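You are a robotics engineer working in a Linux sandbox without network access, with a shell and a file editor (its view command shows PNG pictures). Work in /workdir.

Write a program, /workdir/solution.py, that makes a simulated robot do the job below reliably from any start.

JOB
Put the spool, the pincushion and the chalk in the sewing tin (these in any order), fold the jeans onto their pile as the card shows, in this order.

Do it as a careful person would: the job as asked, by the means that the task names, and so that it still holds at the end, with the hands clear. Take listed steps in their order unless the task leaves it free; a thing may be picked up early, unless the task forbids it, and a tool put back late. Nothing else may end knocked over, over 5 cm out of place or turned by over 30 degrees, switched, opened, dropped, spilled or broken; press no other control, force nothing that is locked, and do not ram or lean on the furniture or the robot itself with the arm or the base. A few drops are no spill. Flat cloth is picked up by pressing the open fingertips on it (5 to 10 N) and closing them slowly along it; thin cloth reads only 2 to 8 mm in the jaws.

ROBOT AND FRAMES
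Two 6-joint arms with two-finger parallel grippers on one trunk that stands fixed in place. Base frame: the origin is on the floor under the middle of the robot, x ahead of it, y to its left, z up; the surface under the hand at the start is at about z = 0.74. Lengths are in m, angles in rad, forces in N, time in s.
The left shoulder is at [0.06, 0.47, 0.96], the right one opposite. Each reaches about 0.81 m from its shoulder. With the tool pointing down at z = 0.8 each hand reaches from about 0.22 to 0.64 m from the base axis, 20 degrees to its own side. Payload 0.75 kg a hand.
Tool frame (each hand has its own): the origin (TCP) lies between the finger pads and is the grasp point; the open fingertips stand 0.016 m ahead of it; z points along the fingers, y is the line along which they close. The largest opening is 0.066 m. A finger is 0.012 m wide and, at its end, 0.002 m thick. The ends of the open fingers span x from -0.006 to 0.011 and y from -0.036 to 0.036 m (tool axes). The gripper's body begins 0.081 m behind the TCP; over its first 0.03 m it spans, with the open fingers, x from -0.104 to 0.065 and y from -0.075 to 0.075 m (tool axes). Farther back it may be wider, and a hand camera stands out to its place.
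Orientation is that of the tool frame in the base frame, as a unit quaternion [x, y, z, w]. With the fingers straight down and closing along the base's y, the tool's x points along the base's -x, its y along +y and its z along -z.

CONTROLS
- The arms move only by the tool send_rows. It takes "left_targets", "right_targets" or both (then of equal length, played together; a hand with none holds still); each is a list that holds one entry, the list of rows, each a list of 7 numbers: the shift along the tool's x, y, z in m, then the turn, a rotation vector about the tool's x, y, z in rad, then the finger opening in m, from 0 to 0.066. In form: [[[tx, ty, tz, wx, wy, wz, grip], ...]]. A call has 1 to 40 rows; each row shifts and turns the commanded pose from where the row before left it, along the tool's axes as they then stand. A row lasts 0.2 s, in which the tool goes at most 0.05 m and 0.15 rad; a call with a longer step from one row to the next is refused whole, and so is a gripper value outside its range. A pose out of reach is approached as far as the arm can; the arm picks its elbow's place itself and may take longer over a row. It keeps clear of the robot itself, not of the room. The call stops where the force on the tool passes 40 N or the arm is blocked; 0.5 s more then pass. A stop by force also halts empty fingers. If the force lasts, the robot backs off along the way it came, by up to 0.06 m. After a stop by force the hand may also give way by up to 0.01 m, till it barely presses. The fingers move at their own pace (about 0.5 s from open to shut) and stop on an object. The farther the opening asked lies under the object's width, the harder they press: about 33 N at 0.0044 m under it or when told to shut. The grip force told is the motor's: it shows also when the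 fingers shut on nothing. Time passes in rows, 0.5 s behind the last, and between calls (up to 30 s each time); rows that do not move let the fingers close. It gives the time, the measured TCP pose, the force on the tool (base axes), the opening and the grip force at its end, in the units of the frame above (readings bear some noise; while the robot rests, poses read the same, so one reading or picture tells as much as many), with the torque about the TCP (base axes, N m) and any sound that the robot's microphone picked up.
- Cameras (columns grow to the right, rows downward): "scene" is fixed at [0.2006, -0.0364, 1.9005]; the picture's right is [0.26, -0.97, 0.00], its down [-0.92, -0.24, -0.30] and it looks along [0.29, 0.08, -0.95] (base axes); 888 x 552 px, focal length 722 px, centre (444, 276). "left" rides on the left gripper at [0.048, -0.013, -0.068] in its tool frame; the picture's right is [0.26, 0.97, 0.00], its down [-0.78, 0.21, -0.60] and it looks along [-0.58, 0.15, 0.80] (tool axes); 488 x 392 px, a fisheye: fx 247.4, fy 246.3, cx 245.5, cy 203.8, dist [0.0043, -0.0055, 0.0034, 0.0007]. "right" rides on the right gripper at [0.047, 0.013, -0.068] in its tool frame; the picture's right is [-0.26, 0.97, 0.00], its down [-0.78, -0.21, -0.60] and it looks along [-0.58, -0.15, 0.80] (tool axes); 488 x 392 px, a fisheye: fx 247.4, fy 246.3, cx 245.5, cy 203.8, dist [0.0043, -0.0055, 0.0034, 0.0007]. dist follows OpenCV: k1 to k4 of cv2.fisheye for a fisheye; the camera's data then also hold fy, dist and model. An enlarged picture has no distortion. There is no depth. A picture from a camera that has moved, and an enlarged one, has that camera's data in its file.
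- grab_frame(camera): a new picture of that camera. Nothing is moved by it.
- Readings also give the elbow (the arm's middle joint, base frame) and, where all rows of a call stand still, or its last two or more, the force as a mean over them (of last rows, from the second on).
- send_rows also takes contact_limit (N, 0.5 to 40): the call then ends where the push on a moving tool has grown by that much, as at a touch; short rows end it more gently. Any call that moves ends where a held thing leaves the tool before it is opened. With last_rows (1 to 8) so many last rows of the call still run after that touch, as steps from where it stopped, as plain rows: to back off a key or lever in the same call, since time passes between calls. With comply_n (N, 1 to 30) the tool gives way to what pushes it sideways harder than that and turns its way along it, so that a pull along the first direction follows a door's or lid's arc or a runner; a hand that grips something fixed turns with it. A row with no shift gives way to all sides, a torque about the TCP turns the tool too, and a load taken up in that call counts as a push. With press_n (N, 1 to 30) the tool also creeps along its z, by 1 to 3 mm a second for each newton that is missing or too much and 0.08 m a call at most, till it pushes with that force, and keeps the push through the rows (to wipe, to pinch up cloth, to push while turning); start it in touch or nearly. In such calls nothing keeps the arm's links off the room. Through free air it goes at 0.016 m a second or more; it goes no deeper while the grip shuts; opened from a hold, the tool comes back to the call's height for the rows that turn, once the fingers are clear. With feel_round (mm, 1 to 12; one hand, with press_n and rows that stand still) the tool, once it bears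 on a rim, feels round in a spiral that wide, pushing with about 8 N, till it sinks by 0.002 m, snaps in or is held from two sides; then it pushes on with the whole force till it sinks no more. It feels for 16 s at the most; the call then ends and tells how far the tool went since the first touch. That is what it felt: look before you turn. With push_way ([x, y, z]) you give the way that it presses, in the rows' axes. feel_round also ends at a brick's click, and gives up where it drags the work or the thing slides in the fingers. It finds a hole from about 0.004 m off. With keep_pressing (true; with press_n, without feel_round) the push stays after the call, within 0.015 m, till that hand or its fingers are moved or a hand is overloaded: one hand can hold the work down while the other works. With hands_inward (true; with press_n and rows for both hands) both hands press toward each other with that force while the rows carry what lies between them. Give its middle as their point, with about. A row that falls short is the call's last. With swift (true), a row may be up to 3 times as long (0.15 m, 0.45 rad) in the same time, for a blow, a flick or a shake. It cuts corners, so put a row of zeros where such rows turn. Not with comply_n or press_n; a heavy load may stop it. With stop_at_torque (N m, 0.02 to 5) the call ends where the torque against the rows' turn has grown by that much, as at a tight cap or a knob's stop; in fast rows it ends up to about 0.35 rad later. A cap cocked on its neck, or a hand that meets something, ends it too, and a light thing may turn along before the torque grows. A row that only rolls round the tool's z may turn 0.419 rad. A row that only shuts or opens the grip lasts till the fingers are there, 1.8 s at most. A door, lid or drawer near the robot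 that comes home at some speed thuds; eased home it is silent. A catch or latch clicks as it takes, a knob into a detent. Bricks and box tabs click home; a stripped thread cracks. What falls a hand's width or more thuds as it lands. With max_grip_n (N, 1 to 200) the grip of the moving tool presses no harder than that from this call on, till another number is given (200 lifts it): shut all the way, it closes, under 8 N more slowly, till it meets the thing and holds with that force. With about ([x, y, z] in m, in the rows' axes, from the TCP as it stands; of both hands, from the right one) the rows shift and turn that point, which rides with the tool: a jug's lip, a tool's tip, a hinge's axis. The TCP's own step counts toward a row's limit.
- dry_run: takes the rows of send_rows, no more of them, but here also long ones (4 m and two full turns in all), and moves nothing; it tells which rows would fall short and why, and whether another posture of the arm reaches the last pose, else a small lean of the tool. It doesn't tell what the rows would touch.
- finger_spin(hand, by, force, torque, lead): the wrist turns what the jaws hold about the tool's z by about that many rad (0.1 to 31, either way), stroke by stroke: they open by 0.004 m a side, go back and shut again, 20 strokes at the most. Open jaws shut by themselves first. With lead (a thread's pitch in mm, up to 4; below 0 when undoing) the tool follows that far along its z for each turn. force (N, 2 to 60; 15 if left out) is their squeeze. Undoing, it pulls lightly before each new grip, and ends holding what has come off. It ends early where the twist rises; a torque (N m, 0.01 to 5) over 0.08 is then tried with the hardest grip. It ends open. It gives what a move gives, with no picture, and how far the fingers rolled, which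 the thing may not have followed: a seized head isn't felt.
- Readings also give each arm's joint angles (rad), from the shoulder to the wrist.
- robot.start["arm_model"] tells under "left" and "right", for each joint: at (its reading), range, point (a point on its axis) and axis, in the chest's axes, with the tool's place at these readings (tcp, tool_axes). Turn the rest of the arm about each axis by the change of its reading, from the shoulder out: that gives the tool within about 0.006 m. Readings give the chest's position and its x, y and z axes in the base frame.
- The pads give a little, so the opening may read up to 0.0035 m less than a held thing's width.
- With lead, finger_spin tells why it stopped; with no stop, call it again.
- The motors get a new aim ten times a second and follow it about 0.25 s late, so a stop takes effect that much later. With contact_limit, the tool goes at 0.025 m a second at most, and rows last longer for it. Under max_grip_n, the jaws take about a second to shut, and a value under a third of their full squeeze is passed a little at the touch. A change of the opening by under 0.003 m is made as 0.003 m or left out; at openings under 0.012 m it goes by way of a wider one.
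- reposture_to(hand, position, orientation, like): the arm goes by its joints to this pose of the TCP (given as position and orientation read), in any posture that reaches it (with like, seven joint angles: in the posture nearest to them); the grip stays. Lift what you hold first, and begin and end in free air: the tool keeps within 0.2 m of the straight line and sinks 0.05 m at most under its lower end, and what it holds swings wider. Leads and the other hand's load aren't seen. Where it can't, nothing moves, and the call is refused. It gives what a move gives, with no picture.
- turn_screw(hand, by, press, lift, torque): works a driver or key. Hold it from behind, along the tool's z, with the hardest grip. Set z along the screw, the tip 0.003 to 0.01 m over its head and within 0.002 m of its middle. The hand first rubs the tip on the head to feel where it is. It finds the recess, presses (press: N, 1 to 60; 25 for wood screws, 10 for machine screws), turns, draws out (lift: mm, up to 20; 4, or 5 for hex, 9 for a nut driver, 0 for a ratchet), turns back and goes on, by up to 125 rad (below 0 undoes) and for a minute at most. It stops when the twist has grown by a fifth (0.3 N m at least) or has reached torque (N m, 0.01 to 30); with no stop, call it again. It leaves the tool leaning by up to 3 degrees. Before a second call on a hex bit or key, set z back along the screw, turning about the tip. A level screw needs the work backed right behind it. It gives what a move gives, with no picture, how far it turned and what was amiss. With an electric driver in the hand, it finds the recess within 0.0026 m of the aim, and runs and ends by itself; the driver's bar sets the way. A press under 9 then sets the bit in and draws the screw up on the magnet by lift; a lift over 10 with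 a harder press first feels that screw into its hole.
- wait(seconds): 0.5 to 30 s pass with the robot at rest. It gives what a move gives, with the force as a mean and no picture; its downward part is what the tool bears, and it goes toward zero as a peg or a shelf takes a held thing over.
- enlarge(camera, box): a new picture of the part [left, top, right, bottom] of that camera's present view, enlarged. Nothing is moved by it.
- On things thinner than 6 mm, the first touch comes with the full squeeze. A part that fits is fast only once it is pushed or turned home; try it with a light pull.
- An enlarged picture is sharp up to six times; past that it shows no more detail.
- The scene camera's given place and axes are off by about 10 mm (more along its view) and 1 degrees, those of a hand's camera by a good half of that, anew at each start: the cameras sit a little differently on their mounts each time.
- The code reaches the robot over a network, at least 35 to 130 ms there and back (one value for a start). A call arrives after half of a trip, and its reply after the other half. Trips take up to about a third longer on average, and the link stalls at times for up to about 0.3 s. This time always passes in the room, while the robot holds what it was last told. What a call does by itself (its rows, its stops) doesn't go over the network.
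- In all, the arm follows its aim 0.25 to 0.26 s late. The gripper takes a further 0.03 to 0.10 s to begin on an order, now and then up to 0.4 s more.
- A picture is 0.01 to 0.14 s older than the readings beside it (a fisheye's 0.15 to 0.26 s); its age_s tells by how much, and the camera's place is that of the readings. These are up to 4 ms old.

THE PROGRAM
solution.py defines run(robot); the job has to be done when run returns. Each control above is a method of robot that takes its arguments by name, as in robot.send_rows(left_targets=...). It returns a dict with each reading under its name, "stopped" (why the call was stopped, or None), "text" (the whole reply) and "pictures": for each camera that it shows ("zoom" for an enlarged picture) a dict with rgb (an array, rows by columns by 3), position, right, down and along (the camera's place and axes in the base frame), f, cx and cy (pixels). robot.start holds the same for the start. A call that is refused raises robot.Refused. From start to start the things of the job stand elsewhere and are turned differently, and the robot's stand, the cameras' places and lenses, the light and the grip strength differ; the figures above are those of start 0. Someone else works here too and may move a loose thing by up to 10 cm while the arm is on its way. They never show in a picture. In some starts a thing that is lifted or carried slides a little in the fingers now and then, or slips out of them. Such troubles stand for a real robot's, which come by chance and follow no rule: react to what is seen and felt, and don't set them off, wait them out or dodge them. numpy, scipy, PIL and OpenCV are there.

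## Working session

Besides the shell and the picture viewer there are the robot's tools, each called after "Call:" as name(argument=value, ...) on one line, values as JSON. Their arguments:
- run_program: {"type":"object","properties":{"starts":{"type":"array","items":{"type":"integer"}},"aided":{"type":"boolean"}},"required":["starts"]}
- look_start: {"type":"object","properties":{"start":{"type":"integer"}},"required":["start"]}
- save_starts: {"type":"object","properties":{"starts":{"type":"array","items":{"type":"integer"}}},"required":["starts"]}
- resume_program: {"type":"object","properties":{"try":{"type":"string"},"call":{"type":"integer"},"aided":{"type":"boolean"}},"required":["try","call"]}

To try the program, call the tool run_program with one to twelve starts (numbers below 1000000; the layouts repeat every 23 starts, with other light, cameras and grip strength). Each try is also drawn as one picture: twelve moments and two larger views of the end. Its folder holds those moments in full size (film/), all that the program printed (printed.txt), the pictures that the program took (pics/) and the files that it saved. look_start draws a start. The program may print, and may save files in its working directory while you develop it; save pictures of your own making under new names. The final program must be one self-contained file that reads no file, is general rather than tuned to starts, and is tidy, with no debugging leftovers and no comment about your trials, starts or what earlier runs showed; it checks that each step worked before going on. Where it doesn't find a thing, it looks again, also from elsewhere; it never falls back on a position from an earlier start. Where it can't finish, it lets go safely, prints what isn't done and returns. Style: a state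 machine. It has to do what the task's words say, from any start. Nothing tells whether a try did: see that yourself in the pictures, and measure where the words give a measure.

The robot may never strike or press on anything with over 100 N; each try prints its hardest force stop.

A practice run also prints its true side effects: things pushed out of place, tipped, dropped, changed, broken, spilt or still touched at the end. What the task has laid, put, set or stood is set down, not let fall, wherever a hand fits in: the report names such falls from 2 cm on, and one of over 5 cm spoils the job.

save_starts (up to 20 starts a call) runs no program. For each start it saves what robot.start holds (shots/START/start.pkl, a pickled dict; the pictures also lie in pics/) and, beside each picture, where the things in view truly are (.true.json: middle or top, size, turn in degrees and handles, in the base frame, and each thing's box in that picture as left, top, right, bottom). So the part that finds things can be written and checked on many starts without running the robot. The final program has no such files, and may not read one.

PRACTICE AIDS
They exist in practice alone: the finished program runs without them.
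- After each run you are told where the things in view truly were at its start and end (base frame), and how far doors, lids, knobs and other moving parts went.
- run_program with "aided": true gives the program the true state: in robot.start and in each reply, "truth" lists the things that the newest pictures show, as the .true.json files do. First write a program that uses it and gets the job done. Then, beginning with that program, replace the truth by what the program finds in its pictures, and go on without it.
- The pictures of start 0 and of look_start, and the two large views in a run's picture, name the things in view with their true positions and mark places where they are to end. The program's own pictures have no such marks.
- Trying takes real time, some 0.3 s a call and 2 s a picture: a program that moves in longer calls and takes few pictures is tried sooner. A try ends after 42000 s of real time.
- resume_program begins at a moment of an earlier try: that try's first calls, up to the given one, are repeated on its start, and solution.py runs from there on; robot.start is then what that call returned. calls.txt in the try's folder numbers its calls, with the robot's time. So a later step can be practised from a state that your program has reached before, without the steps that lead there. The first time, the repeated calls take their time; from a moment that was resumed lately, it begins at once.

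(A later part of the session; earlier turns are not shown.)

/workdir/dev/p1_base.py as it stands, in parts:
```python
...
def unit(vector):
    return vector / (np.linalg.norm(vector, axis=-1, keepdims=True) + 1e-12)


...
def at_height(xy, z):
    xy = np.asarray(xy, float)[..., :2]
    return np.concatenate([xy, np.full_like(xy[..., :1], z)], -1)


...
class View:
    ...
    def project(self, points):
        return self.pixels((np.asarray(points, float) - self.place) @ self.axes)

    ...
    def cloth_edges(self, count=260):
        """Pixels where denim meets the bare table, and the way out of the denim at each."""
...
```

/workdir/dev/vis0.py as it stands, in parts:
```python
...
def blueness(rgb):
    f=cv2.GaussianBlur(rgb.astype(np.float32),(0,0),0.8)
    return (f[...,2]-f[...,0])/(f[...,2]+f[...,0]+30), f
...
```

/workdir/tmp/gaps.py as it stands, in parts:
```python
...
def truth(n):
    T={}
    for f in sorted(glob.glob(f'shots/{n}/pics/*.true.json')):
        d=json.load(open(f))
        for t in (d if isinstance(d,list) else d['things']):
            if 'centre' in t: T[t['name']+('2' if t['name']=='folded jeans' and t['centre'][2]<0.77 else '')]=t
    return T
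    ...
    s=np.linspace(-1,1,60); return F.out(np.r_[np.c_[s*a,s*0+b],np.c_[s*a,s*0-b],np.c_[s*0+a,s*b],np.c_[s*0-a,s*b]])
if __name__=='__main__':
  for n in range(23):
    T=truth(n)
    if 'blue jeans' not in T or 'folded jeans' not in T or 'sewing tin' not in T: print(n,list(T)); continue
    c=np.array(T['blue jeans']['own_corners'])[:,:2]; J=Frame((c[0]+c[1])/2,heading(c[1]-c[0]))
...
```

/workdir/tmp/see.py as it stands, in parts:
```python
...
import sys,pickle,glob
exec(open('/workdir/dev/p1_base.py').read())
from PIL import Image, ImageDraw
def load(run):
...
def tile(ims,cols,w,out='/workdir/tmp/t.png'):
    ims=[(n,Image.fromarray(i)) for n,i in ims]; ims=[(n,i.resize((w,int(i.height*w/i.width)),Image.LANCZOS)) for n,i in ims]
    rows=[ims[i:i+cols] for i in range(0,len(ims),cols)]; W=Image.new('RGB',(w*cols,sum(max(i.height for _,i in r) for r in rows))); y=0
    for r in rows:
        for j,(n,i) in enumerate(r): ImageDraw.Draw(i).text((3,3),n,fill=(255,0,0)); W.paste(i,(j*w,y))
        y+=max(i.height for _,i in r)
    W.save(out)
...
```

View /workdir/tmp/t2.png

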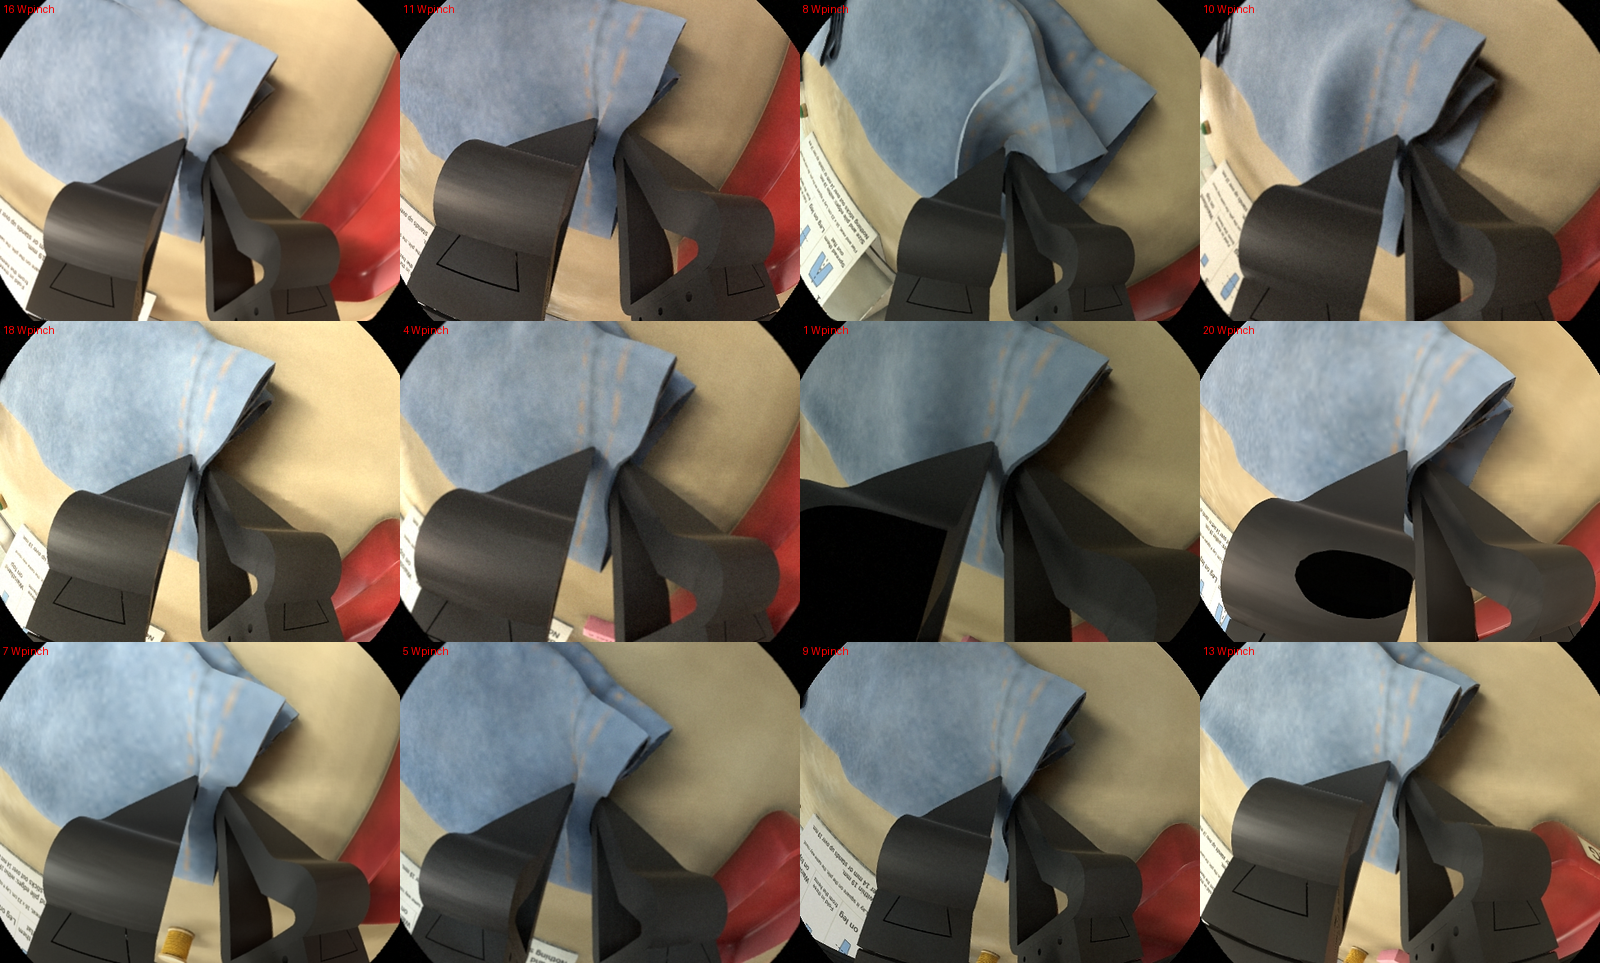

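View /workdir/tmp/t.png

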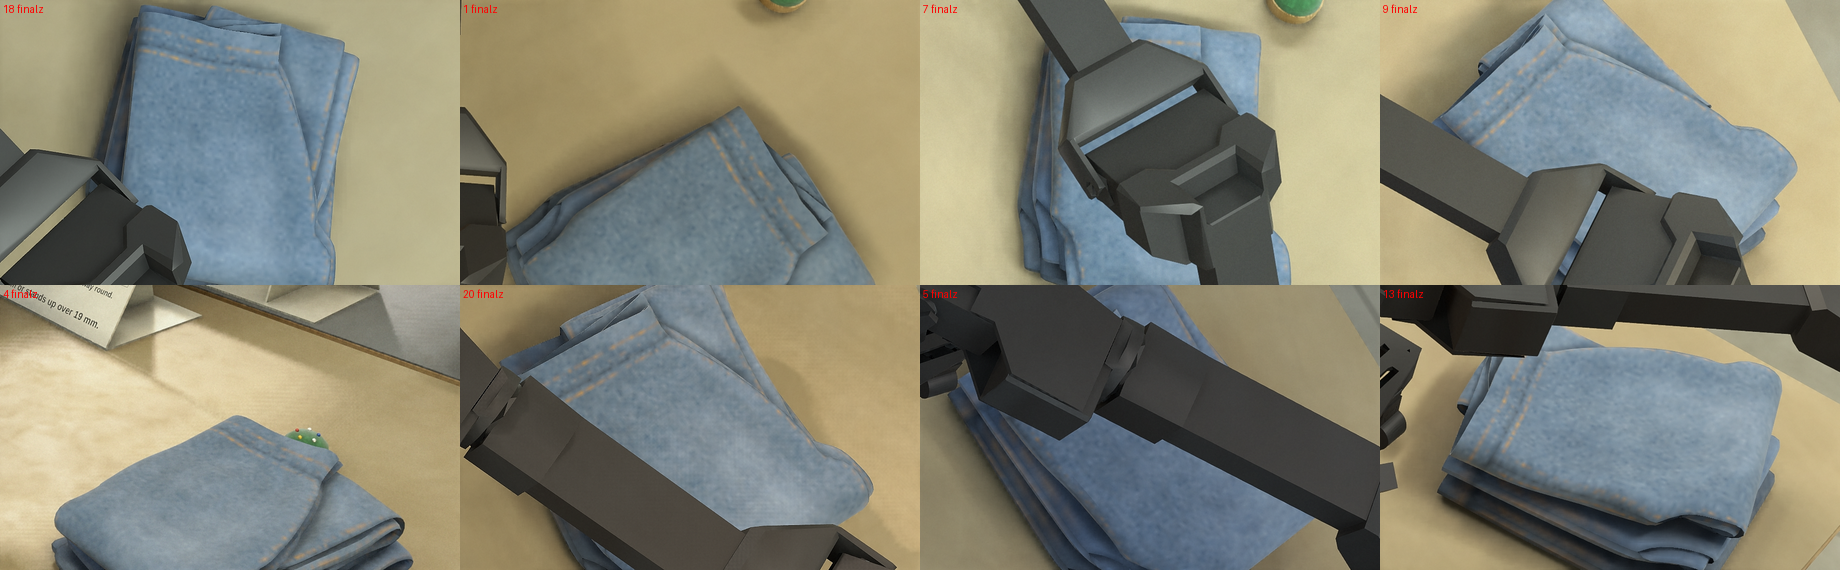

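```bash
cd /workdir && S=16,11,8,10,18,4,1,20,7,5,9,13; python3 - <<'E'
import re
for s in (16,11,8,10,18,4,1,20,7,5,9,13):
    L=open(f'runs/011_start{s}/log.txt').read().split('\n'); g=lambda p:[re.search(r'w=(\S+)',l).group(1) for l in L if re.match(p,l) and 'w=' in l]
    print(s,'pinch',g('pinch'),'H',g('Hlift'),'W',g('Wlift'),'B',g('Bover'),[re.sub(r'\s+',' ',l.split('z=')[0][22:]) for l in L if l.startswith('Bover') and 'w=' in l],[l[16:-22].replace(', ',',') for l in L if l.startswith('Bover') and 'JEANS' in l] if s not in(16,11,8,10) else '')
E
python3 tmp/see.py 4 400 011/16,11,8,10,18,4,7,9:Wliftl 011/16,7,9,13:Hlift
```

```text
16 pinch ['0.0041', '0.0044', '0.0054', '0.0112', '0.0092'] H ['0.0048'] W ['0.0105'] B ['0.0078'] [' [-0.11 -0.0076 1.0297] '] 
11 pinch ['0.0033', '0.0055', '0.0044', '0.011', '0.0086'] H ['0.0042'] W ['0.0108'] B ['0.0077'] [' [-0.1122 -0.0089 1.0291] '] 
8 pinch ['0.0024', '0.0077', '0.0079', '0.0022', '0.0089'] H ['0.0058'] W ['0.0022'] B ['0.0082'] [' [-0.109 -0.0066 1.0286] '] 
10 pinch ['0.0032', '0.0032', '0.0084', '0.0042', '0.0092'] H ['0.0042'] W ['0.0028'] B ['0.0078'] [' [-0.1099 -0.007 1.0311] '] 
18 pinch ['0.004', '0.0042', '0.0048', '0.0052', '0.0144'] H ['0.0046'] W ['0.0043'] B ['0.0123'] [' [-0.1072 -0.0098 1.0297] '] ['[[-129,-70,155],[-126,-82,123],[-115,-29,318],[-120,-30,309],[-114,83,302],[-115,-20,199']
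4 pinch ['0.0025', '0.003', '0.0066', '0.0088', '0.015'] H ['0.0041'] W ['0.0041'] B ['0.013'] [' [-0.1089 -0.0043 1.0299] '] ['[[-127,-68,156],[-115,-75,126],[-111,-19,323],[-116,-22,317],[-95,91,303],[-114,-14,203']
1 pinch ['0.0061', '0.0055', '0.0046', '0.0061', '0.0145'] H ['0.0046'] W ['0.0055'] B ['0.013'] [' [-0.1114 -0.0098 1.0308] '] ['[[-123,-79,163],[-110,-88,142],[-113,-30,322],[-121,-38,313],[-119,74,314],[-111,-20,207']
20 pinch ['0.0042', '0.0061', '0.0062', '0.0043', '0.0148'] H ['0.0046'] W ['0.0042'] B ['0.0133'] [' [-0.1081 -0.0056 1.0294] '] ['[[-126,-72,153],[-113,-79,132],[-117,-32,321],[-121,-30,311],[-113,82,306],[-114,-21,200']
7 pinch ['0.0076', '0.0035', '0.0069', '0.011', '0.014'] H ['0.0048'] W ['0.0108'] B ['0.0115'] [' [-0.1124 -0.0052 1.0296] '] ['[[-127,-76,162],[-113,-54,122],[-115,-19,313],[-120,-27,319],[-92,83,304],[-117,-9,19']
5 pinch ['0.0039', '0.0035', '0.0078', '0.0108', '0.0145'] H ['0.0044'] W ['0.0106'] B ['0.0122'] [' [-0.1097 -0.0057 1.0313] '] ['[[-126,-62,153],[-122,-73,133],[-117,-21,316],[-123,-32,310],[-109,83,305],[-115,-16,201']
9 pinch ['0.0037', '0.0031', '0.0088', '0.0054', '0.015'] H ['0.0037'] W ['0.0054'] B ['0.0133'] [' [-0.1099 -0.0119 1.0315] '] ['[[-122,-90,171],[-106,-76,140],[-114,-42,323],[-118,-33,320],[-108,77,312],[-112,-22,205']
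13 pinch ['0.0067', '0.0052', '0.0041', '0.0063', '0.0142'] H ['0.0036'] W ['0.0052'] B ['0.0119'] [' [-0.1102 -0.0087 1.0298] '] ['[[-116,-68,164],[-94,-75,131],[-107,-20,316],[-113,-33,312],[-106,82,303],[-106,-16,198']
```

View /workdir/tmp/t.png

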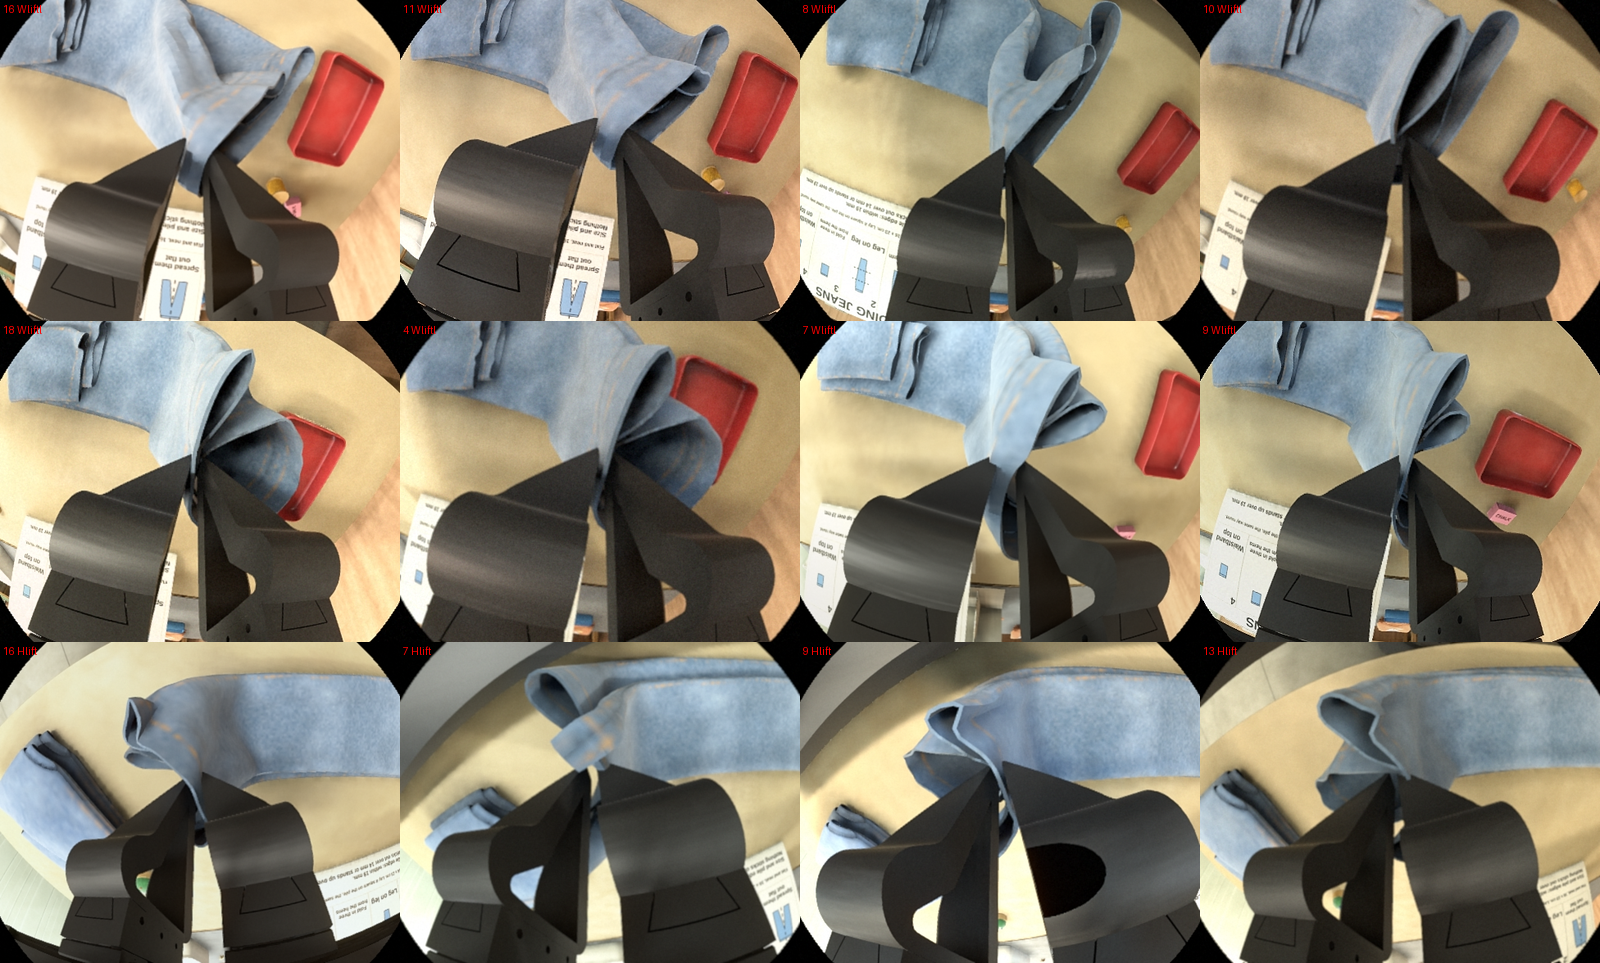

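```bash
cd /workdir
cat > tmp/crops.py <<'E'
import sys; sys.argv=['x']; exec(open('/workdir/tmp/see.py').read().split("if __name__")[0]); exec(open('/workdir/tmp/gaps.py').read().split("if __name__")[0].replace("dev/p1","/workdir/dev/p1"))
ims=[]
for s in (16,18,1,7,9,4):
    vs,_=load(f'011_start{s}'); T=truth(s)
    for name in ('spool','chalk','pincushion','sewing tin'):
        c=np.array(T[name]['centre']); cand=[]
        for k,v in vs.items():
            if v.fisheye is None or not (k.startswith('cal') or k in('waist','hem')): continue
            p=v.project(c); d=np.linalg.norm(v.place-c); r=int((0.05 if 'tin' not in name else 0.13)/d*247)
            if r<p[0]<488-r and r<p[1]<392-r and v.clear[int(p[1])-r//2:int(p[1])+r//2,int(p[0])-r//2:int(p[0])+r//2].all(): cand.append((d,k,p,r))
        cand.sort(key=lambda x:x[0])
        for d,k,p,r in (cand[:1]+cand[-1:] if cand else []):
            ims.append((f'{s} {k} {d:.2f}',vs[k].rgb[int(p[1])-r:int(p[1])+r,int(p[0])-r:int(p[0])+r]))
tile(ims,8,190)
E
python3 tmp/crops.py
```

```text
(no output)
```

View /workdir/tmp/t.png

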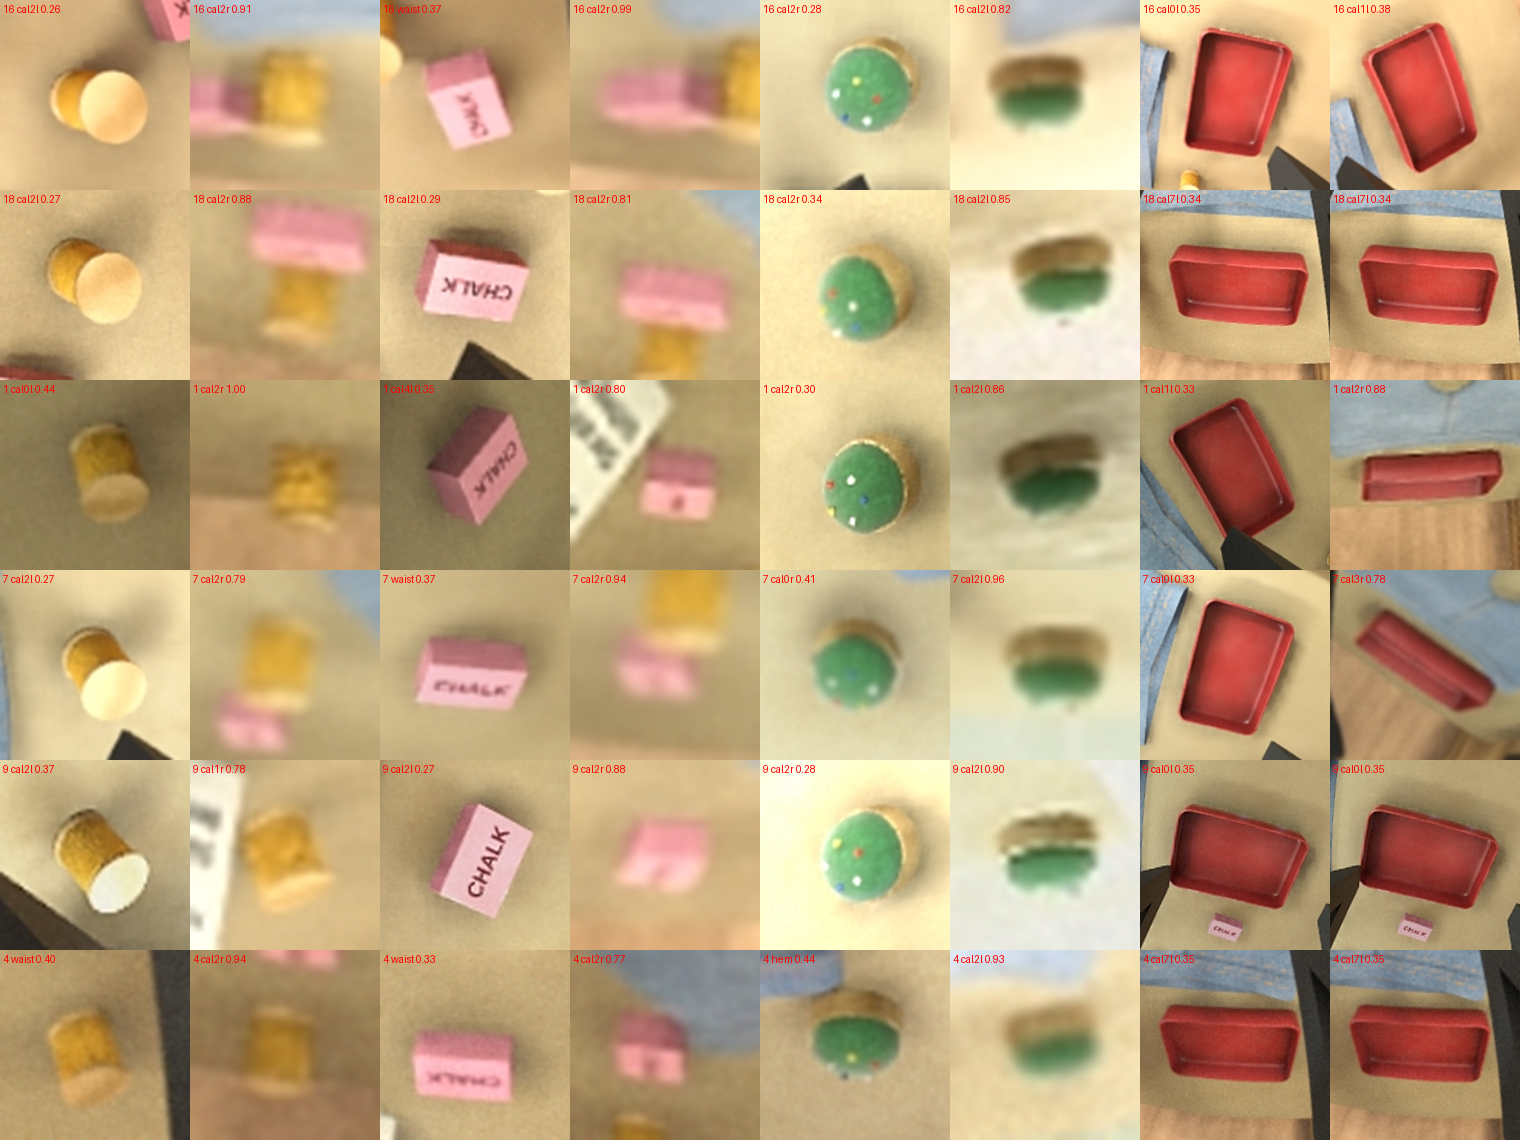

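```bash
cd /workdir && cat > tmp/colours.py <<'E'
import sys; sys.argv=['x']; exec(open('/workdir/tmp/see.py').read().split("if __name__")[0]); exec(open('/workdir/tmp/gaps.py').read().split("if __name__")[0].replace("dev/p1","/workdir/dev/p1"))
import os,collections
D=collections.defaultdict(list)
for run in sorted(glob.glob('runs/01[01]_start*')+glob.glob('runs/007_start*')):
    s=int(run.split('start')[1]); vs,_=load(run[5:]); T=truth(s)
    for side in 'lr':
        V=[v for k,v in vs.items() if k.startswith('cal') and k.endswith(side)]
        if not V: continue
        tab=np.median(np.concatenate([v.smooth[tuple(np.clip(np.round(p+6*n).astype(int),0,[487,391]).T[::-1])] for v in V for p,n in [v.cloth_edges()]]),0)
        D['table'].append(np.r_[tab,tab])
        for v in V:
            for name in ('spool','chalk','pincushion','sewing tin'):
                c=np.array(T[name]['centre']); d=np.linalg.norm(v.place-c)
                if d>0.55: continue
                if name=='spool': c=c+np.r_[unit((v.place-c)[:2])*0.015,-0.003]
                if name=='pincushion': c=c+[0,0,0.008]
                if name=='sewing tin': c[2]=0.76
                p=np.round(v.project(c)).astype(int)
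                if not(15<p[0]<473 and 15<p[1]<377) or not v.clear[p[1]-8:p[1]+8,p[0]-8:p[0]+8].all() or np.hypot(*(p-[245,204]))>250: continue
                D[name].append(np.r_[np.median(v.smooth[p[1]-2:p[1]+3,p[0]-2:p[0]+3].reshape(-1,3),0),tab])
            g=np.mgrid[0.55:0.75:0.02,0.2:0.62:0.02].reshape(2,-1).T*[1,1 if side=='l' else -1]
            g=g[np.min([np.linalg.norm(g-T[n]['centre'][:2],axis=1) for n in ('spool','chalk','pincushion')],0)>0.07]
            p=np.round(v.project(at_height(g,0.74))).astype(int); p=p[(np.abs(p-[245,196])<[225,180]).all(1)&(np.linalg.norm(at_height(g,.74)-v.place,axis=1)<0.45)]
            for x,y in p[::5]:
                if v.clear[y,x] and v.blueness[y,x]<-0.05 and v.light[y,x]>40: D['bare'].append(np.r_[v.smooth[y,x],tab])
np.set_printoptions(precision=2,suppress=True)
for k,a in D.items():
    a=np.array(a); f=lambda c:np.c_[(c[:,0]-c[:,1])/(c[:,0]+c[:,1]+10),(c[:,1]-c[:,2])/(c[:,1]+c[:,2]+10)]
    r=f(a[:,:3]); q=r-f(a[:,3:]); P=[1,5,50,95,99]
    print(k.ljust(11),len(a),'RG',np.percentile(r[:,0],P),'GB',np.percentile(r[:,1],P),'rel RG',np.percentile(q[:,0],P),'GB',np.percentile(q[:,1],P),'L',np.percentile(a[:,:3].mean(1),[1,50,99]).round())
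for s in (22,): print(truth(s).get('folding card'))
print(min(np.linalg.norm(np.array(truth(s)['spool']['centre'][:2])-truth(s)['chalk']['centre'][:2]) for s in range(23)))
E
python3 tmp/colours.py
```

```text
table       68 RG [0.03 0.03 0.05 0.07 0.08] GB [0.11 0.12 0.13 0.16 0.17] rel RG [0. 0. 0. 0. 0.] GB [0. 0. 0. 0. 0.] L [114. 154. 202.]
spool       163 RG [0.08 0.12 0.15 0.17 0.18] GB [0.19 0.32 0.46 0.5  0.52] rel RG [0.03 0.06 0.09 0.11 0.12] GB [0.07 0.2  0.32 0.36 0.36] L [ 72. 120. 189.]
chalk       174 RG [0.06 0.08 0.2  0.24 0.26] GB [-0.05 -0.04 -0.01  0.01  0.01] rel RG [-0.    0.03  0.15  0.18  0.19] GB [-0.17 -0.17 -0.15 -0.13 -0.13] L [ 95. 169. 235.]
sewing tin  144 RG [0.33 0.38 0.47 0.5  0.5 ] GB [0.02 0.03 0.07 0.09 0.1 ] rel RG [0.27 0.31 0.41 0.44 0.44] GB [-0.1  -0.09 -0.07 -0.05 -0.05] L [ 68.  96. 150.]
bare        3011 RG [0.   0.01 0.05 0.08 0.1 ] GB [0.06 0.08 0.13 0.18 0.19] rel RG [-0.05 -0.03 -0.    0.02  0.04] GB [-0.08 -0.05 -0.    0.03  0.04] L [ 98. 169. 237.]
pincushion  176 RG [-0.24 -0.22 -0.16 -0.09 -0.06] GB [0.07 0.1  0.18 0.23 0.26] rel RG [-0.29 -0.27 -0.2  -0.14 -0.11] GB [-0.04 -0.02  0.04  0.09  0.11] L [ 77. 122. 184.]
{'name': 'folding card', 'centre': [0.795, 0.032, 0.873], 'size': [0.42, 0.193, 0.265], 'yaw': -89.0, 'tilt': 0, 'foot_top_z': [0.74, 1.005], 'box': [352, 98, 603, 373]}
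0.07200694410957878
```

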